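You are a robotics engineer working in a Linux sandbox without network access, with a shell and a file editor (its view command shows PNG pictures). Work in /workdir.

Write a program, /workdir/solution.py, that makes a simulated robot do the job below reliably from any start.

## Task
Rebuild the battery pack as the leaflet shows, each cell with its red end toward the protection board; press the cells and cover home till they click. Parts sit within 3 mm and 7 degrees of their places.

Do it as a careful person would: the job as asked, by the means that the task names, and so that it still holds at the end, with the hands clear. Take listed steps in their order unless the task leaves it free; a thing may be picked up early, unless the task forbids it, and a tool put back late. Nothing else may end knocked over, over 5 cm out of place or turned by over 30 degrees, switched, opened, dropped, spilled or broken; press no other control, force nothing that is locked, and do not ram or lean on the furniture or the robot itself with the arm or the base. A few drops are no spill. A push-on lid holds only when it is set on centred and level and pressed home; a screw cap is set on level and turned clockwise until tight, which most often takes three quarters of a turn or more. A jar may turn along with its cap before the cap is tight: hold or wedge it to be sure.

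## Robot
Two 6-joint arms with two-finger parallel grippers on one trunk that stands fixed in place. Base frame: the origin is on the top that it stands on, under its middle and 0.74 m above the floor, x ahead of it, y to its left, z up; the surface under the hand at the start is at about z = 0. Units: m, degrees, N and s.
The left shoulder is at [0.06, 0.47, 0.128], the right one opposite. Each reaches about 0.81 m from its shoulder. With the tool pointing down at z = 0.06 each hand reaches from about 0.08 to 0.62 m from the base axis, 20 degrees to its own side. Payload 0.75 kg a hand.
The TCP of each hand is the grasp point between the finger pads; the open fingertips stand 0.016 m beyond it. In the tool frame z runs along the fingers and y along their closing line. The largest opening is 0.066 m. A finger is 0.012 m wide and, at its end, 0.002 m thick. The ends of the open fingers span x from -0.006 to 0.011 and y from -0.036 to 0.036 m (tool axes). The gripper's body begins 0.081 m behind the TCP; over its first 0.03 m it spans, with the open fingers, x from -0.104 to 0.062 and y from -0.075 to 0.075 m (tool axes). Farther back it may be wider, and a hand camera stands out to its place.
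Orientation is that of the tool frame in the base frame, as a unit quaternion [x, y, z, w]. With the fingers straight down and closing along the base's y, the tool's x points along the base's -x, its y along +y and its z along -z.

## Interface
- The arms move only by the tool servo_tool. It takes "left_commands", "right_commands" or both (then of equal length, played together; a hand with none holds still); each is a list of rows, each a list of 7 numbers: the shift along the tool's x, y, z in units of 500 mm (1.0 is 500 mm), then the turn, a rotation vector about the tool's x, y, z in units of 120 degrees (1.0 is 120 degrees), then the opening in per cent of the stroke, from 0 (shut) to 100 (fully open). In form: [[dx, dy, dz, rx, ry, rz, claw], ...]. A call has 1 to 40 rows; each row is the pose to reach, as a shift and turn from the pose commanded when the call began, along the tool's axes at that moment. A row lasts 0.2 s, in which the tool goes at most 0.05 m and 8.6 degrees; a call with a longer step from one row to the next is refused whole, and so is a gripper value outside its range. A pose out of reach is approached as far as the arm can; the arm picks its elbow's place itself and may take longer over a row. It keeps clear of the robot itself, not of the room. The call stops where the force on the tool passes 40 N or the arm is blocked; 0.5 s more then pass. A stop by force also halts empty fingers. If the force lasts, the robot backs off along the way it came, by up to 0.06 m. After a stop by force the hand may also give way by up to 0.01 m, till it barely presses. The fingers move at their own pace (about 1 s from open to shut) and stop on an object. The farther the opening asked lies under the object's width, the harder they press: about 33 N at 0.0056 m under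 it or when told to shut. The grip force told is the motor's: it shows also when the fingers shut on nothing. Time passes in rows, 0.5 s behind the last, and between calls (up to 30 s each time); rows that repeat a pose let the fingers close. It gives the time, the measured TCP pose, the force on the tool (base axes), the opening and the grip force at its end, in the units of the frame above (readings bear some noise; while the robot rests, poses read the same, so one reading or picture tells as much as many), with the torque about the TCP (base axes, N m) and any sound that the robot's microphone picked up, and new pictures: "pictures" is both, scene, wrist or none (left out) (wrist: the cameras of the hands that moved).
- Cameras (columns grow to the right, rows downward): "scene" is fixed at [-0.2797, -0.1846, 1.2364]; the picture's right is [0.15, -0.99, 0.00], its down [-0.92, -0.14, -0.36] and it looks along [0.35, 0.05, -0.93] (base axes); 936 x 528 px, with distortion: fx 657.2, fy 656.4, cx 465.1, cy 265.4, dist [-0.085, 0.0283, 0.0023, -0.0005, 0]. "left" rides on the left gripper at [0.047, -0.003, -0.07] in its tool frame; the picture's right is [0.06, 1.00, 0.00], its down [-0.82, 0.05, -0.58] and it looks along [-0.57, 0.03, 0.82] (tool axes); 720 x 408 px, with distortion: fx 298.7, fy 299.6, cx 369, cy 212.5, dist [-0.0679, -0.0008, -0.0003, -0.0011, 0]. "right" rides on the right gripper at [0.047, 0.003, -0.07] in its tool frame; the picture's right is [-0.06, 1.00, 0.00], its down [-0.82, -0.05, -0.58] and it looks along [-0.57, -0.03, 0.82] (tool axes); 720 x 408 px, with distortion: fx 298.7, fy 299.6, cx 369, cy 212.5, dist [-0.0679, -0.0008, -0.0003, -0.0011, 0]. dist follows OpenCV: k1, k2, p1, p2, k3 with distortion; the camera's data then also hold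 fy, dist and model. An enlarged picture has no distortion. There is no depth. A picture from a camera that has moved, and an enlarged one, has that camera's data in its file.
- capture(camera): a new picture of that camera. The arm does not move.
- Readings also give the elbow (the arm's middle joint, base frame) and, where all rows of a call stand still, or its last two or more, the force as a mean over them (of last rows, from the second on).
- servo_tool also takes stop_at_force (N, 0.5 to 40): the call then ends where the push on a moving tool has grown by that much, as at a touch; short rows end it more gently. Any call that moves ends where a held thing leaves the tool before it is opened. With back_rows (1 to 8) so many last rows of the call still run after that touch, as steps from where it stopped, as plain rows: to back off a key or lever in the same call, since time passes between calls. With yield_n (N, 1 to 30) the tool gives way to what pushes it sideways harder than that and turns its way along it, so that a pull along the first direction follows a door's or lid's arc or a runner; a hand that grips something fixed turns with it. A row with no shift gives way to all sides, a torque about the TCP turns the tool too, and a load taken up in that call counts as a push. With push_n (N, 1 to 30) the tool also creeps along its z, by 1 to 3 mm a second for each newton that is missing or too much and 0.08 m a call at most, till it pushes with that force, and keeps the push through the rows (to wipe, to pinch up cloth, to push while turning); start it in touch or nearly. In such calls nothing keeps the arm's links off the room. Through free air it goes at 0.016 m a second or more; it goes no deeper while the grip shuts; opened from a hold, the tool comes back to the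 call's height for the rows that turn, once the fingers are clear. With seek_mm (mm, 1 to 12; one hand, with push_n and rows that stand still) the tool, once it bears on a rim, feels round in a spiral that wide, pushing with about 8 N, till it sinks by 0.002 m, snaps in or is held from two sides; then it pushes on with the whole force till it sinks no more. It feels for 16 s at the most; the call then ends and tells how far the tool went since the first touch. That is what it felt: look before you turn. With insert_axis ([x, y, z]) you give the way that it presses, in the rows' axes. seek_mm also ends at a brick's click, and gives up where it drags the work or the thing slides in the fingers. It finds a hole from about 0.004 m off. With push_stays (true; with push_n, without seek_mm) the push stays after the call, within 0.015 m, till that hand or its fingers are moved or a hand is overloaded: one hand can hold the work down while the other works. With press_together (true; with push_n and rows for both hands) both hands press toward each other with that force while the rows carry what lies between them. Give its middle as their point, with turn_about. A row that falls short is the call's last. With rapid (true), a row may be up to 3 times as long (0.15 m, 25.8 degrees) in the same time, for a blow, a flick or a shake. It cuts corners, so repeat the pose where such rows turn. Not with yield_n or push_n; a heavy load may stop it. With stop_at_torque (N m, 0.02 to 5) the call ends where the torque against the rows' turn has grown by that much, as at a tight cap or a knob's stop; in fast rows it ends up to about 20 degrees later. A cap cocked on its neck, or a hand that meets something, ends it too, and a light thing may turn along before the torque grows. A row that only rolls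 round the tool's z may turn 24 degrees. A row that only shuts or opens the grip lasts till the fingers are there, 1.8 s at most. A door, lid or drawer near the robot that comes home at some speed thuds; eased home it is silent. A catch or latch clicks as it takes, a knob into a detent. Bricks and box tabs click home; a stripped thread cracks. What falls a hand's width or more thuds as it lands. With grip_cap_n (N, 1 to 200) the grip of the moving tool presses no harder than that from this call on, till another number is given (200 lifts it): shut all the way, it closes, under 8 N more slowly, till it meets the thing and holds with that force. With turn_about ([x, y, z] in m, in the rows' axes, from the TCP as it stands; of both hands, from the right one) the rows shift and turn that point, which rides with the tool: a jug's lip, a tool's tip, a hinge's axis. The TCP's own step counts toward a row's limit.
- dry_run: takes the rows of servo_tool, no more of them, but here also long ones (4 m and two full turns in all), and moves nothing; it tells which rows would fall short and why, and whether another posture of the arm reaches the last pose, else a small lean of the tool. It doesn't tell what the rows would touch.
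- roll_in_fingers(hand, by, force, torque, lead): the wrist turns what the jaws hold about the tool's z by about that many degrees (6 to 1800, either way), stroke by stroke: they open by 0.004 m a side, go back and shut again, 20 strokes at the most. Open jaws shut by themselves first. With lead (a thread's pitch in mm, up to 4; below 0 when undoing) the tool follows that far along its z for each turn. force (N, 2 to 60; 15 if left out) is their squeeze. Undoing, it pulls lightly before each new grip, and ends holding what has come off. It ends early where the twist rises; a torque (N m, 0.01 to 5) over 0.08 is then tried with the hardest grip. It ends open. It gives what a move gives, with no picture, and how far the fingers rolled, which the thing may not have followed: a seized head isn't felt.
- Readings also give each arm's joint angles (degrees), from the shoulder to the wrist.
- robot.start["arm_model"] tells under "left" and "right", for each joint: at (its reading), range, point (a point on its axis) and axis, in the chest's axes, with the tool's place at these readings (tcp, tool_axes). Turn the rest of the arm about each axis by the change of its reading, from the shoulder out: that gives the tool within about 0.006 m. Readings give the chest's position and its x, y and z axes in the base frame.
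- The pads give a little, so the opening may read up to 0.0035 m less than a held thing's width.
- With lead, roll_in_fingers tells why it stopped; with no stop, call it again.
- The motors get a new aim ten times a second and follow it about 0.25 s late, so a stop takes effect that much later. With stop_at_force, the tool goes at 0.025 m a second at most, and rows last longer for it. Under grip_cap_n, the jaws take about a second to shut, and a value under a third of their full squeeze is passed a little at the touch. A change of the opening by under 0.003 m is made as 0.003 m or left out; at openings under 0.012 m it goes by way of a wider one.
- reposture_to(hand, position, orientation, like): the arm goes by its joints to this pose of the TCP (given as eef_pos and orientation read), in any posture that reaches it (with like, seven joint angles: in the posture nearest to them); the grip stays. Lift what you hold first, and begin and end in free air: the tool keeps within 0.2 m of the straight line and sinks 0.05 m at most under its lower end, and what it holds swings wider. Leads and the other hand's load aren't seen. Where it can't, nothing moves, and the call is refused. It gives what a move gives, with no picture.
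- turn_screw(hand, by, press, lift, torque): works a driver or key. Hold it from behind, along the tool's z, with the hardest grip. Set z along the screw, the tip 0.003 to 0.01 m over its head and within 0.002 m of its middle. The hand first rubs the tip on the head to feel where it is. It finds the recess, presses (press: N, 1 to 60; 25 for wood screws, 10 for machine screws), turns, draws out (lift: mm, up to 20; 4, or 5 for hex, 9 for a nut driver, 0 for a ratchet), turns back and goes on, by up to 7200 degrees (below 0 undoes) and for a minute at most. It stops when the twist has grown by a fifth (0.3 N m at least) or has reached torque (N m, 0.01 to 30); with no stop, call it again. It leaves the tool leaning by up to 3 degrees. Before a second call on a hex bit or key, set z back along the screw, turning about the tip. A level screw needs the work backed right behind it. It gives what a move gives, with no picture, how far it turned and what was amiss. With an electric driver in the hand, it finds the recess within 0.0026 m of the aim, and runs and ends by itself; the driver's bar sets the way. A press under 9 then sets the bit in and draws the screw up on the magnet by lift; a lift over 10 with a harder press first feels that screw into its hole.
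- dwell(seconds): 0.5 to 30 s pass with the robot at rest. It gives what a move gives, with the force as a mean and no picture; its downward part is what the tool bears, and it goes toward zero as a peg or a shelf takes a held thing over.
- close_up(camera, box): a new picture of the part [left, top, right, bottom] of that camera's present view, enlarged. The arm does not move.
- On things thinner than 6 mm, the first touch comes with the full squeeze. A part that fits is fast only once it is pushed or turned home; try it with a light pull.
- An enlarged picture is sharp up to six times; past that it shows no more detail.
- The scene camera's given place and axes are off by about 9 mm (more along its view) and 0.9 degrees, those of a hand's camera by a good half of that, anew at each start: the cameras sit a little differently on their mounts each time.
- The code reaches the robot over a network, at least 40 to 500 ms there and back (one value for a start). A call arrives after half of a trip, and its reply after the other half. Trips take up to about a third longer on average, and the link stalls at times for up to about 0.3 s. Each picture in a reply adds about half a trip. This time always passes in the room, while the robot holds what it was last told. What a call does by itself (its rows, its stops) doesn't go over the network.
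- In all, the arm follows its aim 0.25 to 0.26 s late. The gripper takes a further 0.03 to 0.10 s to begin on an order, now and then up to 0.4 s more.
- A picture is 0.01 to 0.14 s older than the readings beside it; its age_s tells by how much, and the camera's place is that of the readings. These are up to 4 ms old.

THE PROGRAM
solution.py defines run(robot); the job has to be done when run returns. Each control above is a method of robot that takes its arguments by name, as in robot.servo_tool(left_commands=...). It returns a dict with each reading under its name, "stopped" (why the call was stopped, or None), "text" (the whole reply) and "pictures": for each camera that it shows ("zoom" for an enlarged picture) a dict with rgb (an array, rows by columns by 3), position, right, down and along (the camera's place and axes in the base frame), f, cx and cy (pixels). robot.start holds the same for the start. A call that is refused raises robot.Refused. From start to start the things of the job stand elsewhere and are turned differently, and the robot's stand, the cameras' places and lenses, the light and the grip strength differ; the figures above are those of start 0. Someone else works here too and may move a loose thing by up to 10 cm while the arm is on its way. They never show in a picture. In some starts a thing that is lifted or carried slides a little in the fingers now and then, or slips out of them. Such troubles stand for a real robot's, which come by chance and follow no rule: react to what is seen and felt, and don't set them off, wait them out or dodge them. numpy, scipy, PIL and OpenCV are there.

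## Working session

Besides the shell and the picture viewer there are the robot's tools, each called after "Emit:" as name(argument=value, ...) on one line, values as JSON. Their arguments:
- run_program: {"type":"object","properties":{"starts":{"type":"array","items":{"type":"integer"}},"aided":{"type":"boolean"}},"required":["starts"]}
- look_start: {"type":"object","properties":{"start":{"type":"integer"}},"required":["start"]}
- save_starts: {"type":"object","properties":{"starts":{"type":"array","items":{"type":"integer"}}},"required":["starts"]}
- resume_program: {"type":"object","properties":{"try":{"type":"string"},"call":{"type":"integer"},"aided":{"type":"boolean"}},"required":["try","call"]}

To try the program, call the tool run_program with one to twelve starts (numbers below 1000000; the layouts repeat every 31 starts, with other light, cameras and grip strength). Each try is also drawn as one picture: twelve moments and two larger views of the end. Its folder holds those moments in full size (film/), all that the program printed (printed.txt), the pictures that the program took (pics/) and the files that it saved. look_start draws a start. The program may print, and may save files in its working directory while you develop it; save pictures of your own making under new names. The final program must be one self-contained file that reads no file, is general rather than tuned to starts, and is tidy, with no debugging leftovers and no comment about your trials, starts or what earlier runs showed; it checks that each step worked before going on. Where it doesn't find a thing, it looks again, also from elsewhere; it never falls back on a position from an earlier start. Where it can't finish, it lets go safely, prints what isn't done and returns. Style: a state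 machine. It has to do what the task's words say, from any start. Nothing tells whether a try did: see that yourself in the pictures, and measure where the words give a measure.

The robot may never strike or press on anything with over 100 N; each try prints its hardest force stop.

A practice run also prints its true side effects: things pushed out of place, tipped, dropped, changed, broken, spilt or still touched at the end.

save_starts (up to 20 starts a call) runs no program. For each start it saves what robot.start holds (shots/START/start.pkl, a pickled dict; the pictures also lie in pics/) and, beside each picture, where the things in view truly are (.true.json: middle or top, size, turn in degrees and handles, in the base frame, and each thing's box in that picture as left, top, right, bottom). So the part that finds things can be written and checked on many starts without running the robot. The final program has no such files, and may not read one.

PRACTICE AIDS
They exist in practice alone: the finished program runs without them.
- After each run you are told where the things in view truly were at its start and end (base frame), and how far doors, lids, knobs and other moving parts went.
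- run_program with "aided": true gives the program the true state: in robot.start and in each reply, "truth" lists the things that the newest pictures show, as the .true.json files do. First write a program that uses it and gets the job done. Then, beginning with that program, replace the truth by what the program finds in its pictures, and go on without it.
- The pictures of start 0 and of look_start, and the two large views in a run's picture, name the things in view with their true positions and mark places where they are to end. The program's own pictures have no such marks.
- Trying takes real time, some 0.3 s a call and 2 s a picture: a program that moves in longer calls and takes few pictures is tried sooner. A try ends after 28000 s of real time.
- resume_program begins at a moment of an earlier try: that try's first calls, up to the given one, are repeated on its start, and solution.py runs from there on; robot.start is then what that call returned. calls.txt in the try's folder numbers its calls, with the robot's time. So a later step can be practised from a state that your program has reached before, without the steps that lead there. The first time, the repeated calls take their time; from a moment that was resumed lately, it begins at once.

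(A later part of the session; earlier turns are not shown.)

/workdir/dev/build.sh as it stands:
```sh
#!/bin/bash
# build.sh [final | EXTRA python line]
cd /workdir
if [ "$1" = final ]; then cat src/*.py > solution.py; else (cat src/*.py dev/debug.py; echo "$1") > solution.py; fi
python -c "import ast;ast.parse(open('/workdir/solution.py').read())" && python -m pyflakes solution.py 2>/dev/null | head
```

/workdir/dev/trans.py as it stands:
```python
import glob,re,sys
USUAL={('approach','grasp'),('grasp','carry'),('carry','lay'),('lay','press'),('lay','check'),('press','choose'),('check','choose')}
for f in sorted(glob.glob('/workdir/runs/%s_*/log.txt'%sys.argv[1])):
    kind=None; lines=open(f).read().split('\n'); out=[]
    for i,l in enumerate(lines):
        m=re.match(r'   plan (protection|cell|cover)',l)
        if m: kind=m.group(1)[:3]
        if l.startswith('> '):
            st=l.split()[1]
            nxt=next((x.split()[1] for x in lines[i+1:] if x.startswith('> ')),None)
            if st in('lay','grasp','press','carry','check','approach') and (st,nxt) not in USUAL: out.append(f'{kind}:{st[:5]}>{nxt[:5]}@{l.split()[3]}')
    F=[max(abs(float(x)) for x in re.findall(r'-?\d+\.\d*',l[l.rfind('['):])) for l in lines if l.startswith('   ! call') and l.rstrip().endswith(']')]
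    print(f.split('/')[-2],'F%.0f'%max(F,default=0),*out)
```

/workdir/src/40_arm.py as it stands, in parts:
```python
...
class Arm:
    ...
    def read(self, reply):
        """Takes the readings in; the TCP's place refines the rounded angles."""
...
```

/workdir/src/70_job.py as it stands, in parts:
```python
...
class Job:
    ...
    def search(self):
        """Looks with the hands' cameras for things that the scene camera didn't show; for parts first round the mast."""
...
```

Emit:
run_program(starts=[420005,420010], aided=true)

```text
start 420005: the program ran to its end; ended at 670 s after 409 calls; force stops 0; side effects: none; picture: runs/030_start420005/film.png
truly, at the start (base frame, m): green protection board middle [0.293, -0.085, 0.021], turned -90.0 degrees; green cell middle [0.186, 0.195, 0.014], turned 0.0 degrees; green cell middle [0.165, 0.137, 0.014], turned -112.0 degrees; green cell middle [0.201, 0.05, 0.015], turned -90.0 degrees; green cell middle [0.201, -0.05, 0.015], turned 90.0 degrees; green cell middle [0.283, 0.28, 0.015], turned 90.0 degrees; green cell middle [0.36, 0.301, 0.017], turned 32.0 degrees; battery cover middle [0.371, 0.08, 0.014], turned -90.0 degrees; battery shell middle [0.283, 0.1, 0.019], turned -90.0 degrees; beige kit board middle [0.283, 0.1, 0.006], turned -90.0 degrees; yellow cloth middle [0.396, 0.496, 0.023], its own corners [[0.417, 0.385, 0.005], [0.427, 0.499, 0.005], [0.317, 0.572, 0.005], [0.451, 0.464, 0.005]], 21% lying open; grey tray middle [0.388, 0.475, 0.02], turned -90.0 degrees; battery leaflet middle [0.519, 0.093, 0.133], turned -90.0 degrees
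truly, at the end (base frame, m): green protection board middle [0.284, -0.003, 0.028], turned -90.0 degrees; green cell middle [0.298, 0.182, 0.026], turned -90.0 degrees; green cell middle [0.268, 0.182, 0.026], turned -90.0 degrees; battery cover middle [0.283, 0.1, 0.029], turned -90.0 degrees; yellow cloth middle [0.396, 0.496, 0.023], its own corners [[0.417, 0.385, 0.005], [0.427, 0.499, 0.005], [0.317, 0.572, 0.005], [0.451, 0.464, 0.005]], 21% lying open; grey tray middle [0.388, 0.475, 0.02], turned -90.0 degrees; battery shell middle [0.283, 0.1, 0.019], turned -90.0 degrees
The pack is assembled.
be su ca ca se ch ch ch pr ch pr ch pr ch pr ch pr ch lo ch pr ch in ch ch pr ch ch pr ch ch pr ch ch pr ch ch pr ch ch pr ch ta pr ch fi  47 pics 409 calls

start 420010: the program ran to its end; ended at 736 s after 440 calls; force stops 0; side effects: none; picture: runs/030_start420010/film.png
truly, at the start (base frame, m): green protection board middle [0.151, -0.269, 0.015], turned 57.0 degrees; green cell middle [0.132, 0.091, 0.014], turned -167.0 degrees; green cell middle [0.12, 0.014, 0.014], turned -18.0 degrees; green cell middle [0.117, -0.091, 0.014], turned -121.0 degrees; green cell middle [0.151, -0.2, 0.015], turned 90.0 degrees; green cell middle [0.233, 0.13, 0.015], turned 90.0 degrees; green cell middle [0.308, 0.13, 0.015], turned -90.0 degrees; battery cover middle [0.336, -0.182, 0.013], turned 89.0 degrees; battery shell middle [0.233, -0.05, 0.019], turned -90.0 degrees; beige kit board middle [0.233, -0.05, 0.006], turned -90.0 degrees; battery leaflet middle [0.478, -0.05, 0.133], turned -90.0 degrees; grey tray middle [0.338, 0.325, 0.02], turned -90.0 degrees; yellow cloth middle [0.346, 0.347, 0.023], its own corners [[0.367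, 0.235, 0.005], [0.377, 0.349, 0.005], [0.267, 0.422, 0.005], [0.401, 0.314, 0.005]], 21% lying open
truly, at the end (base frame, m): green protection board middle [0.233, -0.154, 0.028], turned 90.0 degrees; green cell middle [0.218, -0.037, 0.026], turned -90.0 degrees; green cell middle [0.248, 0.032, 0.026], turned -90.0 degrees; green cell middle [0.248, -0.037, 0.026], turned -90.0 degrees; battery cover middle [0.233, -0.05, 0.029], turned -90.0 degrees; yellow cloth middle [0.346, 0.347, 0.023], its own corners [[0.367, 0.235, 0.005], [0.377, 0.349, 0.005], [0.267, 0.422, 0.005], [0.401, 0.314, 0.005]], 21% lying open; grey tray middle [0.338, 0.325, 0.02], turned -90.0 degrees
The pack is assembled.
be su ca ca se ch ch ch pr ch pr ch pr ch pr ch pr ch pr ch in ch ch ch ch pr ch ch pr ch ch pr ch ch pr ch ch pr ch ch pr ch ta pr ch fi  45 pics 440 calls
```

```bash
cd /workdir/dev; python - <<'E'
import glob,re
for f in sorted(glob.glob('/workdir/runs/0[23][90]_*/log.txt')):
    if '/020_' in f: continue
    out=[]
    for s in re.split(r'\n> ',open(f).read()):
        if s.startswith('press'):
            t=[]
            for l in s.split('\n'):
                m=re.search(r'lead_for .*?\] (\d+) \(\S+ \S+ (\S+)\|',l)
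                if m: t.append(m.group(2))
                if 'snap' in l or 'click' in l: t.append('*')
            out.append(' '.join(t[1:]))
    print(f.split('/')[-2][-9:],' | '.join(out))
E
```

```text
art420000 36.3 35.2 * 33.1 | 36.7 * 33.0 | * 34.4 | * 34.8 | 37.2 * 33.9 | 37.1 * 34.1 | 39.6 39.4 * 38.4
art420001 38.7 * 33.7 | * 35.0 | 36.6 * 33.6 | * 34.2 | 37.7 35.2 * 32.9 | * 35.0 | 39.5 39.3 * 38.7
art420002 36.0 * 33.2 | 36.7 * 33.2 | 36.1 * 34.0 | 35.9 * 33.4 | 36.1 * 33.3 | 36.9 * 34.1 | 39.5 39.2 * 38.1
art420003 36.4 * 32.5 | 39.4 * 34.0 | 36.3 * 33.9 | 37.0 * 35.0 | 37.5 36.2 * 34.6 | * 34.6 | 39.2 38.9 * 37.9
art420004 38.5 * 32.9 | 35.5 * 33.2 | 37.5 * 34.0 | 36.7 * 33.3 | 36.3 * 32.7 | 37.3 * 34.2 | 39.3 38.5 * 37.7
art420005 38.1 * 34.8 | 38.6 * 33.6 | 35.3 * 33.3 | 37.1 * 33.6 | 35.6 * 33.6 | 37.1 35.6 * 33.2
art420006 * 35.6 | 37.7 * 35.0 | 38.0 * 34.0 | 39.5 38.0 * 34.5 | 36.6 * 34.3 | 36.7 * 34.0 | 40.0 39.6 * 38.7
art420007 * 35.6 | 37.5 * 34.6 | 37.2 * 34.3 | 37.4 * 33.6 | 38.5 * 34.4 | 36.7 * 33.6 | 40.3 * 38.7
art420008 * 34.6 | 36.0 * 33.2 | 36.5 * 33.7 | 37.1 * 34.4 | 36.9 * 33.3 | 36.2 * 33.8 | 39.6 * 38.4
art420009 36.6 * 34.4 | * 35.0 | * 35.6 | * 35.7 | * 34.5 | 37.0 * 34.4 | 40.1 39.9 * 39.1
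art420010 39.0 * 34.0 | * 35.9 | 36.9 * 34.3 | 36.0 * 34.0 | 36.9 * 33.7 | 36.5 * 34.1 | 39.5 38.8 * 38.2
art420011 36.1 * 33.4 | * 34.6 | 36.5 * 32.9 | 36.1 * 33.6 | 35.7 * 32.9 | * 34.5 | 39.2 * 38.0
art420005 37.9 35.2 34.9 * 32.8 | 36.0 * 33.2 | 35.9 * 33.0 | 36.5 * 33.2 | * 35.1 | 36.9 * 34.6 |  |  |  |  |  |  | 39.8 * 38.4
art420010 37.6 * 33.7 | 37.3 * 34.4 | 36.9 * 34.2 | * 35.1 | 39.2 * 35.4 | 37.4 * 33.8 |  |  |  |  |  |  | 39.4 39.1 * 38.3
```

```bash
cd /workdir/dev; ./build.sh
```

```text
(no output)
```

Emit:
run_program(starts=[420012,420013,420014,420015,420016,420017,420018,420019,420020,420021,420022,420023])

```text
start 420012: the program ran to its end; ended at 730 s after 359 calls; force stops 0; side effects: none; picture: runs/031_start420012/film.png
truly, at the start (base frame, m): green protection board middle [0.346, -0.164, 0.015], turned -62.0 degrees; green cell middle [0.251, 0.2, 0.015], turned -90.0 degrees; green cell middle [0.231, 0.097, 0.014], turned -17.0 degrees; green cell middle [0.123, 0.02, 0.009], turned -90.0 degrees; green cell middle [0.316, -0.227, 0.009], turned -145.0 degrees; green cell middle [0.333, 0.23, 0.015], turned 90.0 degrees; green cell middle [0.408, 0.23, 0.015], turned -90.0 degrees; battery cover middle [0.421, 0.03, 0.014], turned -90.0 degrees; battery shell middle [0.333, 0.05, 0.019], turned -90.0 degrees; beige kit board middle [0.333, 0.05, 0.006], turned -90.0 degrees; battery leaflet middle [0.576, 0.055, 0.133], turned -88.0 degrees; grey tray middle [0.438, 0.425, 0.02], turned -90.0 degrees; yellow cloth middle [0.446, 0.446, 0.023], its own corners [[0.467, 0.335, 0.005], [0.477, 0.449, 0.005], [0.367, 0.522, 0.005], [0.501, 0.414, 0.005]], 21% lying open
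truly, at the end (base frame, m): green protection board middle [0.333, -0.054, 0.028], turned -89.0 degrees; green cell middle [0.348, 0.132, 0.026], turned -90.0 degrees; green cell middle [0.348, 0.063, 0.026], turned -90.0 degrees; green cell middle [0.348, -0.006, 0.026], turned -90.0 degrees; green cell middle [0.318, 0.132, 0.026], turned -90.0 degrees; green cell middle [0.318, 0.063, 0.026], turned -91.0 degrees; battery cover middle [0.333, 0.05, 0.029], turned -90.0 degrees; yellow cloth middle [0.446, 0.446, 0.023], its own corners [[0.467, 0.335, 0.005], [0.477, 0.449, 0.005], [0.367, 0.522, 0.005], [0.501, 0.414, 0.005]], 21% lying open; grey tray middle [0.438, 0.425, 0.02], turned -90.0 degrees
The pack is assembled.
be su ca ca se ch ch ch pr ch pr ch pr ch pr ch pr ch pr ch in ch ta ba pr ch fi  35 pics 359 calls

start 420013: the program ran to its end; ended at 552 s after 333 calls; force stops 0; side effects: none; picture: runs/031_start420013/film.png
truly, at the start (base frame, m): green protection board middle [0.161, -0.269, 0.015], turned 109.0 degrees; green cell middle [0.065, 0.091, 0.009], turned 121.0 degrees; green cell middle [0.154, 0.0, 0.014], turned 141.0 degrees; green cell middle [0.151, -0.1, 0.015], turned -90.0 degrees; green cell middle [0.018, -0.139, 0.009], turned -124.0 degrees; green cell middle [0.233, 0.13, 0.015], turned 90.0 degrees; green cell middle [0.308, 0.13, 0.015], turned -90.0 degrees; battery cover middle [0.321, -0.07, 0.014], turned -90.0 degrees; battery leaflet middle [0.48, -0.084, 0.133], turned -89.0 degrees; battery shell middle [0.233, -0.05, 0.019], turned -90.0 degrees; beige kit board middle [0.233, -0.05, 0.006], turned -90.0 degrees; grey tray middle [0.338, 0.325, 0.02], turned -90.0 degrees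; yellow cloth middle [0.346, 0.347, 0.023], its own corners [[0.367, 0.235, 0.005], [0.377, 0.349, 0.005], [0.267, 0.422, 0.005], [0.401, 0.314, 0.005]], 21% lying open
truly, at the end (base frame, m): green protection board middle [0.233, -0.153, 0.028], turned 90.0 degrees; green cell middle [0.248, 0.032, 0.026], turned -91.0 degrees; green cell middle [0.248, -0.037, 0.026], turned -90.0 degrees; battery cover middle [0.233, -0.05, 0.029], turned -90.0 degrees; yellow cloth middle [0.346, 0.347, 0.023], its own corners [[0.367, 0.235, 0.005], [0.377, 0.349, 0.005], [0.267, 0.422, 0.005], [0.401, 0.314, 0.005]], 21% lying open; grey tray middle [0.338, 0.325, 0.02], turned -90.0 degrees
The pack is assembled.
be su ca ca se ch ch ch pr ch pr ch pr ch pr ch pr ch pr ch in ch ta pr ch fi  34 pics 333 calls

start 420014: the program ran to its end; ended at 607 s after 326 calls; force stops 0; side effects: none; picture: runs/031_start420014/film.png
truly, at the start (base frame, m): green protection board middle [0.202, -0.189, 0.01], turned 102.0 degrees; green cell middle [0.183, 0.138, 0.014], turned -5.0 degrees; green cell middle [0.19, 0.092, 0.014], turned -156.0 degrees; green cell middle [0.201, 0.0, 0.015], turned -90.0 degrees; green cell middle [0.204, -0.132, 0.016], turned -48.0 degrees; green cell middle [0.262, 0.237, 0.014], turned -21.0 degrees; green cell middle [0.358, 0.23, 0.015], turned -90.0 degrees; battery cover middle [0.371, 0.03, 0.014], turned -90.0 degrees; battery shell middle [0.283, 0.05, 0.019], turned -90.0 degrees; beige kit board middle [0.283, 0.05, 0.006], turned -90.0 degrees; battery leaflet middle [0.525, 0.057, 0.133], turned -92.0 degrees; grey tray middle [0.388, 0.425, 0.02], turned -90.0 degrees; yellow cloth middle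 [0.396, 0.447, 0.023], its own corners [[0.417, 0.335, 0.005], [0.427, 0.449, 0.005], [0.317, 0.522, 0.005], [0.451, 0.414, 0.005]], 21% lying open
truly, at the end (base frame, m): green protection board middle [0.283, -0.054, 0.028], turned 90.0 degrees; green cell middle [0.298, 0.063, 0.026], turned -90.0 degrees; green cell middle [0.268, 0.063, 0.026], turned -90.0 degrees; green cell middle [0.298, 0.132, 0.026], turned -90.0 degrees; green cell middle [0.268, -0.006, 0.026], turned -90.0 degrees; green cell middle [0.298, -0.006, 0.026], turned -90.0 degrees; green cell middle [0.268, 0.132, 0.026], turned -90.0 degrees; battery cover middle [0.283, 0.05, 0.029], turned -90.0 degrees; yellow cloth middle [0.396, 0.447, 0.023], its own corners [[0.417, 0.335, 0.005], [0.427, 0.449, 0.005], [0.317, 0.522, 0.005], [0.451, 0.414, 0.005]], 21% lying open; grey tray middle [0.388, 0.425, 0.02], turned -90.0 degrees
The pack is assembled.
be su ca ca se ch ch ch pr ch pr ch pr ch pr ch pr ch pr ch in ch ch ch ta pr ch fi  35 pics 326 calls

start 420015: the program ran to its end; ended at 625 s after 306 calls; force stops 0; side effects: none; picture: runs/031_start420015/film.png
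truly, at the start (base frame, m): green protection board middle [0.165, -0.312, 0.01], turned 80.0 degrees; green cell middle [0.101, 0.062, 0.013], turned 5.0 degrees; green cell middle [0.073, -0.039, 0.009], turned 115.0 degrees; green cell middle [0.043, -0.089, 0.009], turned 59.0 degrees; green cell middle [0.151, -0.224, 0.016], turned -75.0 degrees; green cell middle [0.233, 0.13, 0.015], turned 90.0 degrees; green cell middle [0.308, 0.13, 0.015], turned -90.0 degrees; battery cover middle [0.321, -0.07, 0.014], turned -90.0 degrees; yellow cloth middle [0.346, 0.347, 0.023], its own corners [[0.367, 0.235, 0.005], [0.377, 0.349, 0.005], [0.267, 0.422, 0.005], [0.401, 0.314, 0.005]], 21% lying open; grey tray middle [0.338, 0.325, 0.02], turned -90.0 degrees
truly, at the end (base frame, m): green protection board middle [0.234, -0.153, 0.028], turned 90.0 degrees; green cell middle [0.218, 0.032, 0.026], turned -90.0 degrees; green cell middle [0.218, -0.037, 0.026], turned -90.0 degrees; green cell middle [-0.008, -0.066, 0.009], turned 6.0 degrees; green cell middle [0.248, -0.106, 0.026], turned -89.0 degrees; green cell middle [0.248, -0.037, 0.026], turned -90.0 degrees; green cell middle [0.248, 0.032, 0.026], turned -90.0 degrees; battery cover middle [0.321, -0.07, 0.014], turned -90.0 degrees; yellow cloth middle [0.346, 0.347, 0.023], its own corners [[0.367, 0.235, 0.005], [0.377, 0.349, 0.005], [0.267, 0.422, 0.005], [0.401, 0.314, 0.005]], 21% lying open; grey tray middle [0.338, 0.325, 0.02], turned -90.0 degrees
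Stopped because the cell 1 of the near row took too many tries. Not done: cell 1 of the near row, cover.
be su ca ca se ch ch ch pr ch pr ch pr ch pr ch re su se ch pr ch ch ch re su se ch re ch re ch re ch re ch re ch re ch re ch re ch fi  34 pics 306 calls

start 420016: the program ran to its end; ended at 623 s after 335 calls; force stops 0; side effects: none; picture: runs/031_start420016/film.png
truly, at the start (base frame, m): green protection board middle [0.3, -0.258, 0.01], turned -150.0 degrees; green cell middle [0.201, 0.15, 0.015], turned -90.0 degrees; green cell middle [0.076, 0.03, 0.009], turned -76.0 degrees; green cell middle [0.084, -0.068, 0.009], turned 90.0 degrees; green cell middle [0.172, -0.15, 0.014], turned 157.0 degrees; green cell middle [0.283, 0.18, 0.015], turned 90.0 degrees; green cell middle [0.396, 0.182, 0.014], turned 76.0 degrees; battery cover middle [0.371, -0.02, 0.014], turned -90.0 degrees; battery shell middle [0.283, 0.0, 0.019], turned -90.0 degrees; beige kit board middle [0.283, 0.0, 0.006], turned -90.0 degrees; battery leaflet middle [0.531, -0.062, 0.133], turned -89.0 degrees; grey tray middle [0.388, 0.375, 0.02], turned -90.0 degrees; yellow cloth middle [0.396, 0.397, 0.023], its own corners [[0.417, 0.285, 0.005], [0.427, 0.399, 0.005], [0.317, 0.472, 0.005], [0.451, 0.364, 0.005]], 21% lying open
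truly, at the end (base frame, m): green protection board middle [0.283, -0.104, 0.028], turned -90.0 degrees; green cell middle [0.298, 0.013, 0.026], turned -90.0 degrees; green cell middle [0.298, 0.082, 0.026], turned -90.0 degrees; green cell middle [0.268, 0.013, 0.026], turned -90.0 degrees; battery cover middle [0.283, 0.0, 0.029], turned -90.0 degrees; yellow cloth middle [0.396, 0.397, 0.023], its own corners [[0.417, 0.285, 0.005], [0.427, 0.399, 0.005], [0.317, 0.472, 0.005], [0.451, 0.364, 0.005]], 21% lying open; grey tray middle [0.388, 0.375, 0.02], turned -90.0 degrees
The pack is assembled.
be su ca ca se ch ch ch pr ch pr ch pr ch pr ch pr ch pr ch in ch ta pr ch fi  33 pics 335 calls

start 420017: the program ran to its end; ended at 659 s after 340 calls; force stops 0; side effects: none; picture: runs/031_start420017/film.png
truly, at the start (base frame, m): green protection board middle [0.049, -0.082, 0.013], turned -81.0 degrees; green cell middle [0.101, 0.25, 0.015], turned -90.0 degrees; green cell middle [0.101, 0.15, 0.015], turned 90.0 degrees; green cell middle [-0.004, 0.095, 0.009], turned 117.0 degrees; green cell middle [0.101, -0.05, 0.015], turned 90.0 degrees; green cell middle [0.183, 0.28, 0.015], turned 90.0 degrees; green cell middle [0.292, 0.289, 0.014], turned -91.0 degrees; battery cover middle [0.271, 0.08, 0.014], turned -90.0 degrees; yellow cloth middle [0.296, 0.496, 0.023], its own corners [[0.317, 0.385, 0.005], [0.327, 0.499, 0.005], [0.217, 0.572, 0.005], [0.351, 0.464, 0.005]], 21% lying open; grey tray middle [0.288, 0.475, 0.02], turned -90.0 degrees; battery leaflet middle [0.432, 0.063, 0.133], turned -88.0 degrees; battery shell middle [0.183, 0.1, 0.019], turned -90.0 degrees; beige kit board middle [0.183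, 0.1, 0.006], turned -90.0 degrees
truly, at the end (base frame, m): green protection board middle [0.184, -0.005, 0.028], turned -90.0 degrees; green cell middle [0.198, 0.113, 0.026], turned -90.0 degrees; green cell middle [0.198, 0.182, 0.026], turned -90.0 degrees; battery cover middle [0.183, 0.1, 0.029], turned -90.0 degrees; yellow cloth middle [0.296, 0.496, 0.023], its own corners [[0.317, 0.385, 0.005], [0.327, 0.499, 0.005], [0.217, 0.572, 0.005], [0.351, 0.464, 0.005]], 21% lying open; grey tray middle [0.288, 0.475, 0.02], turned -90.0 degrees
The pack is assembled.
be su ca ca se ch re su se ch ch ch pr ch pr ch pr ch pr ch pr ch ch pr ch in ch ta pr ch fi  38 pics 340 calls

start 420018: the program ran to its end; ended at 741 s after 384 calls; force stops 0; side effects: none; picture: runs/031_start420018/film.png
truly, at the start (base frame, m): green protection board middle [0.105, -0.282, 0.013], turned -176.0 degrees; green cell middle [0.048, 0.086, 0.009], turned 85.0 degrees; green cell middle [0.101, 0.0, 0.015], turned 90.0 degrees; green cell middle [0.071, -0.093, 0.014], turned 101.0 degrees; green cell middle [0.088, -0.201, 0.015], turned 61.0 degrees; green cell middle [0.183, 0.13, 0.015], turned 90.0 degrees; green cell middle [0.258, 0.13, 0.015], turned -90.0 degrees; battery cover middle [0.271, -0.07, 0.014], turned -90.0 degrees; yellow cloth middle [0.296, 0.347, 0.023], its own corners [[0.317, 0.235, 0.005], [0.327, 0.349, 0.005], [0.217, 0.422, 0.005], [0.351, 0.314, 0.005]], 21% lying open; grey tray middle [0.288, 0.325, 0.02], turned -90.0 degrees; battery leaflet middle [0.431, -0.037, 0.133], turned -90.0 degrees; battery shell middle [0.183, -0.05, 0.019], turned -90.0 degrees; beige kit board middle [0.183, -0.05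, 0.006], turned -90.0 degrees
truly, at the end (base frame, m): green protection board middle [0.183, -0.153, 0.028], turned -90.0 degrees; battery cover middle [0.183, -0.05, 0.029], turned -90.0 degrees; yellow cloth middle [0.296, 0.347, 0.023], its own corners [[0.317, 0.235, 0.005], [0.327, 0.349, 0.005], [0.217, 0.422, 0.005], [0.351, 0.314, 0.005]], 21% lying open; grey tray middle [0.288, 0.325, 0.02], turned -90.0 degrees
The pack is assembled.
be su ca ca se ch ch ch pr ch pr ch ch pr ch pr ch pr ch pr ch in ch ta ba pr ch fi  45 pics 384 calls

start 420019: the program ran to its end; ended at 711 s after 370 calls; force stops 0; side effects: none; picture: runs/031_start420019/film.png
truly, at the start (base frame, m): green protection board middle [0.252, -0.32, 0.01], turned -17.0 degrees; green cell middle [0.073, 0.076, 0.009], turned 100.0 degrees; green cell middle [0.151, 0.0, 0.015], turned 90.0 degrees; green cell middle [0.118, -0.096, 0.014], turned -117.0 degrees; green cell middle [0.026, -0.185, 0.009], turned 71.0 degrees; green cell middle [0.233, 0.13, 0.015], turned 90.0 degrees; green cell middle [0.308, 0.13, 0.015], turned -90.0 degrees; battery cover middle [0.321, -0.07, 0.014], turned -90.0 degrees; battery shell middle [0.233, -0.05, 0.019], turned -90.0 degrees; beige kit board middle [0.233, -0.05, 0.006], turned -90.0 degrees; battery leaflet middle [0.482, -0.051, 0.133], turned -93.0 degrees; grey tray middle [0.338, 0.325, 0.02], turned -90.0 degrees; yellow cloth middle [0.346, 0.346, 0.023], its own corners [[0.367, 0.235, 0.005], [0.377, 0.349, 0.005], [0.267, 0.422, 0.005], [0.401, 0.314, 0.005]], 21% lying open
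truly, at the end (base frame, m): green protection board middle [0.233, -0.154, 0.028], turned -91.0 degrees; green cell middle [0.248, 0.032, 0.026], turned -90.0 degrees; green cell middle [0.248, -0.037, 0.026], turned -90.0 degrees; battery cover middle [0.233, -0.05, 0.029], turned -90.0 degrees; yellow cloth middle [0.346, 0.346, 0.023], its own corners [[0.367, 0.235, 0.005], [0.377, 0.349, 0.005], [0.267, 0.422, 0.005], [0.401, 0.314, 0.005]], 21% lying open; grey tray middle [0.338, 0.325, 0.02], turned -90.0 degrees
The pack is assembled.
be su ca ca se ch ch ch pr ch pr ch pr ch pr ch pr ch pr ch in ch ch pr ch ch pr ch ta pr ch fi  38 pics 370 calls

start 420020: the program ran to its end; ended at 560 s after 321 calls; force stops 0; side effects: none; picture: runs/031_start420020/film.png
truly, at the start (base frame, m): green protection board middle [0.249, -0.189, 0.013], turned 32.0 degrees; green cell middle [0.251, 0.165, 0.014], turned 93.0 degrees; green cell middle [0.204, 0.133, 0.009], turned -90.0 degrees; green cell middle [0.237, -0.007, 0.014], turned 56.0 degrees; green cell middle [0.251, -0.1, 0.015], turned 90.0 degrees; green cell middle [0.333, 0.23, 0.015], turned 90.0 degrees; green cell middle [0.425, 0.165, 0.014], turned 170.0 degrees; battery cover middle [0.421, 0.03, 0.014], turned -90.0 degrees; battery shell middle [0.333, 0.05, 0.019], turned -90.0 degrees; beige kit board middle [0.333, 0.05, 0.006], turned -90.0 degrees; battery leaflet middle [0.578, 0.05, 0.133], turned -90.0 degrees; grey tray middle [0.438, 0.425, 0.02], turned -90.0 degrees; yellow cloth middle [0.446, 0.447, 0.023], its own corners [[0.467, 0.335, 0.005], [0.477, 0.449, 0.005], [0.367, 0.522, 0.005], [0.501, 0.414, 0.005]], 21% lying open
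truly, at the end (base frame, m): green protection board middle [0.333, -0.055, 0.028], turned 90.0 degrees; green cell middle [0.348, 0.063, 0.026], turned -91.0 degrees; green cell middle [0.348, -0.006, 0.026], turned -90.0 degrees; green cell middle [0.318, -0.006, 0.026], turned -90.0 degrees; green cell middle [0.348, 0.132, 0.026], turned -90.0 degrees; green cell middle [0.318, 0.063, 0.026], turned -90.0 degrees; battery cover middle [0.333, 0.05, 0.029], turned -90.0 degrees; yellow cloth middle [0.446, 0.447, 0.023], its own corners [[0.467, 0.335, 0.005], [0.477, 0.449, 0.005], [0.367, 0.522, 0.005], [0.501, 0.414, 0.005]], 21% lying open; grey tray middle [0.438, 0.425, 0.02], turned -90.0 degrees
The pack is assembled.
be su ca ca se ch ch ch pr ch pr ch pr ch pr ch pr ch pr ch in ch ta pr ch fi  33 pics 321 calls

start 420021: the program ran to its end; ended at 610 s after 328 calls; force stops 0; side effects: none; picture: runs/031_start420021/film.png
truly, at the start (base frame, m): green protection board middle [0.297, -0.235, 0.01], turned 77.0 degrees; green cell middle [0.17, 0.124, 0.014], turned -123.0 degrees; green cell middle [0.181, -0.034, 0.014], turned 136.0 degrees; green cell middle [0.187, -0.092, 0.014], turned -4.0 degrees; green cell middle [0.201, -0.15, 0.015], turned 90.0 degrees; green cell middle [0.283, 0.18, 0.015], turned 90.0 degrees; green cell middle [0.358, 0.18, 0.015], turned -90.0 degrees; battery cover middle [0.383, -0.081, 0.014], turned -92.0 degrees; battery shell middle [0.283, 0.0, 0.019], turned -90.0 degrees; beige kit board middle [0.283, 0.0, 0.006], turned -90.0 degrees; battery leaflet middle [0.528, 0.0, 0.133], turned -90.0 degrees; grey tray middle [0.388, 0.375, 0.02], turned -90.0 degrees; yellow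 cloth middle [0.396, 0.397, 0.023], its own corners [[0.417, 0.285, 0.005], [0.427, 0.399, 0.005], [0.317, 0.472, 0.005], [0.451, 0.364, 0.005]], 21% lying open
truly, at the end (base frame, m): green protection board middle [0.283, -0.104, 0.028], turned 90.0 degrees; green cell middle [0.268, -0.056, 0.026], turned -89.0 degrees; green cell middle [0.298, 0.082, 0.026], turned -90.0 degrees; green cell middle [0.268, 0.013, 0.026], turned -90.0 degrees; battery cover middle [0.283, 0.0, 0.029], turned -90.0 degrees; yellow cloth middle [0.396, 0.397, 0.023], its own corners [[0.417, 0.285, 0.005], [0.427, 0.399, 0.005], [0.317, 0.472, 0.005], [0.451, 0.364, 0.005]], 21% lying open; grey tray middle [0.388, 0.375, 0.02], turned -90.0 degrees
The pack is assembled.
be su ca ca se ch ch ch pr ch pr ch pr ch pr ch pr ch pr ch in ch ta pr ch fi  32 pics 328 calls

start 420022: the program ran to its end; ended at 545 s after 318 calls; force stops 0; side effects: none; picture: runs/031_start420022/film.png
truly, at the start (base frame, m): green protection board middle [0.199, -0.337, 0.01], turned 104.0 degrees; green cell middle [0.241, 0.038, 0.014], turned 25.0 degrees; green cell middle [0.225, -0.036, 0.014], turned -54.0 degrees; green cell middle [0.129, -0.151, 0.009], turned -121.0 degrees; green cell middle [0.261, -0.274, 0.017], turned -148.0 degrees; green cell middle [0.311, 0.129, 0.009], turned 180.0 degrees; green cell middle [0.437, 0.069, 0.014], turned -64.0 degrees; battery cover middle [0.421, -0.12, 0.014], turned -90.0 degrees; battery shell middle [0.333, -0.1, 0.019], turned -90.0 degrees; beige kit board middle [0.333, -0.1, 0.006], turned -90.0 degrees; battery leaflet middle [0.578, -0.1, 0.133], turned -90.0 degrees; grey tray middle [0.438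, 0.275, 0.02], turned -90.0 degrees; yellow cloth middle [0.446, 0.297, 0.023], its own corners [[0.467, 0.185, 0.005], [0.477, 0.299, 0.005], [0.367, 0.372, 0.005], [0.501, 0.264, 0.005]], 21% lying open
truly, at the end (base frame, m): green protection board middle [0.333, -0.204, 0.028], turned 91.0 degrees; green cell middle [0.318, -0.087, 0.026], turned -89.0 degrees; green cell middle [0.348, -0.156, 0.026], turned -90.0 degrees; green cell middle [0.348, -0.087, 0.026], turned -90.0 degrees; green cell middle [0.318, -0.018, 0.026], turned -90.0 degrees; green cell middle [0.348, -0.018, 0.026], turned -90.0 degrees; battery cover middle [0.333, -0.1, 0.029], turned -90.0 degrees; yellow cloth middle [0.446, 0.297, 0.023], its own corners [[0.467, 0.185, 0.005], [0.477, 0.299, 0.005], [0.367, 0.372, 0.005], [0.501, 0.264, 0.005]], 21% lying open; grey tray middle [0.438, 0.275, 0.02], turned -90.0 degrees
The pack is assembled.
be su ca ca se ch lo ch ch ch pr ch pr ch pr ch pr ch pr ch pr ch in ch ta pr ch fi  35 pics 318 calls

start 420023: the program ran to its end; ended at 836 s after 421 calls; force stops 0; side effects: none; picture: runs/031_start420023/film.png
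truly, at the start (base frame, m): green protection board middle [0.197, -0.203, 0.013], turned 85.0 degrees; green cell middle [0.251, 0.15, 0.015], turned -90.0 degrees; green cell middle [0.184, -0.012, 0.012], turned 158.0 degrees; green cell middle [0.25, -0.014, 0.015], turned -86.0 degrees; green cell middle [0.251, -0.15, 0.015], turned 90.0 degrees; green cell middle [0.333, 0.18, 0.015], turned 90.0 degrees; green cell middle [0.391, 0.231, 0.009], turned 0.0 degrees; battery cover middle [0.421, -0.02, 0.014], turned -90.0 degrees; battery shell middle [0.333, 0.0, 0.019], turned -90.0 degrees; beige kit board middle [0.333, 0.0, 0.006], turned -90.0 degrees; battery leaflet middle [0.575, -0.014, 0.133], turned -92.0 degrees; grey tray middle [0.438, 0.375, 0.02], turned -90.0 degrees; yellow cloth middle [0.446, 0.397, 0.023], its own corners [[0.467, 0.285, 0.005], [0.477, 0.4, 0.005], [0.367, 0.472, 0.005], [0.501, 0.364, 0.005]], 21% lying open
truly, at the end (base frame, m): green protection board middle [0.334, -0.103, 0.028], turned -90.0 degrees; green cell middle [0.348, 0.082, 0.026], turned -90.0 degrees; green cell middle [0.348, -0.056, 0.026], turned -90.0 degrees; green cell middle [0.318, -0.056, 0.026], turned -89.0 degrees; green cell middle [0.348, 0.013, 0.026], turned -90.0 degrees; green cell middle [0.318, 0.082, 0.026], turned -90.0 degrees; battery cover middle [0.333, 0.0, 0.029], turned -90.0 degrees; yellow cloth middle [0.448, 0.403, 0.023], its own corners [[0.467, 0.292, 0.005], [0.479, 0.406, 0.005], [0.369, 0.48, 0.005], [0.502, 0.371, 0.005]], 21% lying open; grey tray middle [0.439, 0.382, 0.02], turned -91.0 degrees
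The pack is assembled.
be su ca ca se ch ba ba ba re su se ch ch su se ch ba ch ch pr ch pr ch pr ch pr ch pr ch pr ch in ch ta ba pr ch fi  43 pics 421 calls
```

```bash
cd /workdir/dev; python trans.py 031; grep -v "settle True\|lead_for \|pic " ../runs/031_start420015/log.txt | sed -n '/> choose call 1[6-9][0-9]/,$p' | cut -c1-250 | head -120
```

```text
031_start420012 F24 cov:lay>back_@313
031_start420013 F27
031_start420014 F28
031_start420015 F15 cel:carry>recov@225 cel:grasp>choos@275 cel:appro>choos@284 cel:carry>recov@295
031_start420016 F29
031_start420017 F24 pro:carry>recov@52 cel:grasp>choos@254
031_start420018 F25 cel:grasp>choos@186 cov:lay>back_@345
031_start420019 F25 cov:check>press@315 cov:check>press@325
031_start420020 F17
031_start420021 F15
031_start420022 F26 pro:appro>look_@41
031_start420023 F23 pro:lay>back_@58 pro:lay>back_@69 pro:lay>back_@79 pro:check>surve@96 pro:lay>back_@113 cov:lay>back_@383
> choose call 177
   plan cell 3 of the near row left 2.92 (-112.8 -131.4 9.1|y91.9 p-0.0 r0.0) (-112.7 -133.3 2.4|t16) try 1 twist 0
> approach call 177
   refine_part (-113.4 -131.9 13.6|y94.6 p6.0 r0.1) 0.99/261(e1.00/76)
   plan left 5.15 (-112.7 -125.0 8.7|t15)
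> grasp call 183
      glide True (-117.1 -122.6 27.5|t15) [-0.1 -0.8 -0.4] [ 2.6 -5.6 -0.9]
      glide True (-113.2 -123.3 10.3|t15) [-0.5  1.6  1.7] [0.  1.8 7. ]
      settle False [-0.4  1.6  1.6] 0.28
      glide True (-113.1 -123.5 10.5|t15) [-0.  -0.1 -1.4] [0.9 0.4 0.5]
      grip True 0 16.80 (-112.2 -125.0 10.9|t15)
      glide True (-113.9 -129.0 52.5|t15) [-1.7 -3.9 -3.4] [-0.9 -0.1 -3.8]
   width 16.80 held (10.2 0.0 14.2|y179.6 p-15.7 r-0.0)
> carry call 189
   refine_held (10.9 0.1 13.9|y179.5 p-15.0 r0.0) 0.94/168(e0.95/65)
   fit_shell [ 0.8  0.1 -0.4  0.1 -0.2 -0.1] 0.88/461(e0.77/199)
> lay call 192
      glide True (-70.6 -13.7 43.4|t5) [ 0.5  1.4 -0.5] [ 0.4 -0.9  2.2]
      settle False [ 1.8 -0.4  2.1] 0.53
      glide True (-69.7 -14.9 36.0|t5) [1.4 0.2 1.6] [-0.1 -0.3  2.5]
      glide True (-74.3 -15.4 28.1|t14) [ 0.9 -0.3  5.5] [-2.5  7.8  4. ]
      grip True 25.00 24.80 (-73.7 -14.9 24.8|t14)
      glide True (-76.2 -15.3 51.1|t15) [-2.5 -0.5 -3.7] [ 0.2  0.3 -3.5]
> press call 203
      glide True (-80.1 -15.1 39.8|t0) [ 1.3 -0.1  2.7] [1.2 0.  4.9]
   ! call 209 left None ['heard: snap'] [ 0.2 -2.8 14.7]
      glide True (-80.9 -15.9 57.4|t0) [ 1.6 -0.2  2.9] [-0.5 -1.  -3.3]
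> choose call 212
   plan cell 1 of the near row right 9.12 (38.4 -189.3 9.1|y150.9 p-0.0 r0.0) (37.6 -190.8 6.7|t36) try 1 twist 0
> approach call 212
   refine_part (39.3 -189.6 9.1|y149.0 p0.4 r-0.0) 0.93/226(e0.97/68)
   plan right 9.27 (38.4 -191.1 6.7|t36)
> grasp call 218
      glide True (42.4 -180.5 23.6|t36) [-2.1  0.6  0.8] [0.5 1.8 3. ]
      glide True (40.4 -189.7 8.6|t36) [2.  1.4 1.9] [ 1.2 -9.4  8.9]
      settle False [2.1 1.4 1.8] 0.39
      glide True (37.5 -192.0 9.4|t36) [-2.9 -2.3 -1. ] [ 0.3 -2.6 -1.7]
      grip True 0 16.80 (37.2 -192.1 9.5|t36)
   ! call 225 right stopped in row 7 (right hand): the held thing left the tool; the commanded pose is now the measured one ['stopped in row 7 (right hand): the held thing left the tool; the commanded pose is now the measured one'] [-1.1 -1.6  0.9]
      glide False (38.7 -194.0 52.1|t36) [ 1.5 -1.9 -2.4] [-1.1 -1.6  0.9]
   width 0.00 held (3.5 -0.0 14.5|y-179.7 p-0.4 r0.0)
> carry call 225
> recover call 225
      grip True 25.00 24.80 (39.2 -193.6 51.7|t36)
      glide True (41.2 -194.8 80.6|t36) [ 2.  -1.2 -1. ] [ 0.4  0.  -4.6]
> survey call 227
   find_shell (0.1 0.6 -0.4|y0.0 p-0.1 r0.5) 0.79/853(e0.72/292) 0.40/861(e0.03/291) 0.36/842(e0.09/290)
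   loose co(20.5 89.4 4.6|y0.3 p-0.3 r-0.0)
> search call 230
   loose co(20.5 89.4 4.6|y0.3 p-0.3 r-0.0) ce(29.7 -212.9 6.9|y150.2 p-0.8 r0.0) ce(-10.2 -160.3 7.4|y-154.6 p-0.6 r0.0)
> choose call 234
   plan cell 2 of the near row left 9.96 (-10.2 -160.3 7.4|y-154.6 p-0.6 r0.0) (-9.8 -161.2 5.7|t30) try 1 twist 0
> approach call 234
   refine_part (-10.6 -160.7 10.6|y-155.0 p0.3 r-0.0) 0.90/234(e0.97/79)
   plan left 6.98 (-9.6 -162.9 6.3|t30)
> grasp call 240
      glide True (-13.7 -153.3 23.6|t30) [ 0.   0.5 -0. ] [-1.4  6.8  1.2]
      glide True (-10.2 -160.1 9.0|t30) [-0.6  2.8  2.7] [1.5 3.1 8.3]
      settle False [-0.6  2.8  2.7] 0.47
      glide True (-10.0 -164.9 9.2|t30) [ 0.2 -4.7 -2.6] [-0.7  1.8 -1.6]
      grip True 0 16.80 (-9.5 -164.8 10.0|t30)
      glide True (-10.2 -165.1 47.2|t30) [-0.7 -0.3 -7.8] [ 1.  -0.1 -4.8]
   width 16.80 held (2.2 -0.0 13.3|y0.0 p0.2 r0.0)
> carry call 246
   refine_held (1.6 -0.2 16.1|y-0.2 p-1.5 r0.0) 0.84/165(e0.68/76)
   fit_shell [-0.5 -0.3 -0.5 -0.2  0.5  0. ] 0.95/484(e0.82/71)
> lay call 250
      glide True (-9.2 -14.8 48.8|t8) [0.1 0.6 1.8] [-3.8  7.8 -1.4]
      glide True (-8.1 -16.3 39.1|t8) [ 1.3 -0.8  1.6] [ 0.4 -0.7  2. ]
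      glide True (-11.8 -16.5 31.3|t2) [ 1.2 -1.   4.5] [-1.2  7.3  3.1]
      grip True 25.00 24.80 (-11.9 -16.4 29.4|t2)
      glide True (-14.8 -17.2 53.0|t3) [-2.9 -0.8 -6.4] [ 0.7  0.6 -3.1]
> press call 260
      glide True (-13.8 -14.6 40.6|t0) [-0.6  0.6  3.3] [-0.8  3.   3.5]
   ! call 266 left None ['heard: snap'] [-3.   5.5 14.2]
      glide True (-14.8 -15.7 54.2|t1) [-1.7 -0.5 -0.1] [ 0.  -0.7 -3.8]
> choose call 269
   plan cell 1 of the near row right 42.71 (29.7 -212.9 6.9|y150.2 p-0.8 r0.0) (23.4 -207.7 8.2|t42) try 2 twist 0
> approach call 269
   refine_part (28.6 -211.6 9.1|y149.9 p-0.0 r-0.0) 0.97/270(e1.00/79)
   plan right 20.66 (21.3 -208.2 8.4|t42)
> grasp call 275
      glide True (28.0 -195.8 21.7|t42) [-0.1  0.8 -1.5] [0.  0.4 2.3]
      glide True (22.8 -207.2 9.6|t42) [1.4 1.  1.2] [ 2.9 -4.8  7.8]
      settle False [1.1 1.  1.1] 0.34
      glide True (19.1 -211.3 11.0|t42) [-3.3 -4.2  0.5] [ 0.5 -0.3 -0.1]
      grip True 0 0.00 (15.7 -210.1 14.9|t43)
      grip True 25.00 24.80 (15.7 -210.8 14.6|t43)
   ! call 284 right None ["right hand out of reach, approached as far as the arm can: row 1 (row 1: the arm would meet the robot's body; short by 0.007 m and 0.0 degrees)"] [-0.1 -0.9  0.9]
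      glide False (15.7 -210.8 14.6|t43) [  0.   0. -30.] [-0.1 -0.9  0.9]
   width 24.80 held None
> choose call 284
   plan cell 1 of the near row right 21.07 (28.6 -211.6 9.1|y149.9 p-0.0 r0.0) (21.3 -208.2 8.4|t42) try 3 twist 0
> approach call 284
   dry right hand would fall short: row 2, 3, 4 (row 2: the arm would meet the robot's body; short by 0.001 m and 3.0 degrees; another posture of the arm reaches the last pose)
   plan right 21.07 (21.3 -208.2 8.4|t42)
> choose call 285
   plan cell 1 of the near row right 27.33 (28.6 -211.6 9.1|y149.9 p-0.0 r0.0) (35.5 -215.6 9.1|t43) try 4 twist 0
> approach call 285
   refine_part (23.4 -222.4 9.1|y146.5 p-0.2 r0.0) 0.99/196(e1.00/56)
   plan right 30.46 (23.4 -222.4 9.1|t48)
> grasp call 288
      glide True (30.9 -209.0 23.2|t48) [-0.6  1.   0.7] [1.1 0.6 2.9]
      glide True (24.7 -220.0 10.5|t48) [1.3 2.3 1.4] [ 1.4 -7.4  6.3]
      settle False [-0.7  1.6  1.3] 0.35
      glide True (22.4 -225.9 10.7|t48) [-0.4 -5.2 -1.1] [ 0.4 -1.8 -1.6]
      grip True 0 16.00 (21.7 -226.0 11.4|t48)
   ! call 295 right stopped in row 3 (right hand): the held thing left the tool; the commanded pose is now the measured one ['stopped in row 3 (right hand): the held thing left the tool; the commanded pose is now the measured one'] [-0.3 -0.6  1.1]
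      glide False (22.9 -225.9 25.3|t48) [  1.3   0.1 -31.1] [-0.3 -0.6  1.1]
   width 0.00 held (2.5 -0.0 14.6|y-179.7 p-0.7 r0.0)
> carry call 295
> recover call 295
      grip True 25.00 24.80 (22.7 -226.0 25.5|t48)
      glide True (24.7 -227.1 52.8|t48) [ 2.  -1.1 -2.7] [ 0.3 -0.1 -4.9]
> survey call 297
   find_shell (0.0 0.5 -0.2|y0.0 p-0.1 r0.5) 0.78/878(e0.72/292) 0.39/887(e0.03/291) 0.41/869(e0.13/293)
   loose co(20.5 89.4 4.6|y0.3 p-0.3 r-0.0)
> search call 300
   loose co(20.5 89.4 4.6|y0.3 p-0.3 r-0.0) ce(15.8 -246.0 8.8|y93.3 p-0.6 r0.0)
> choose call 304
```

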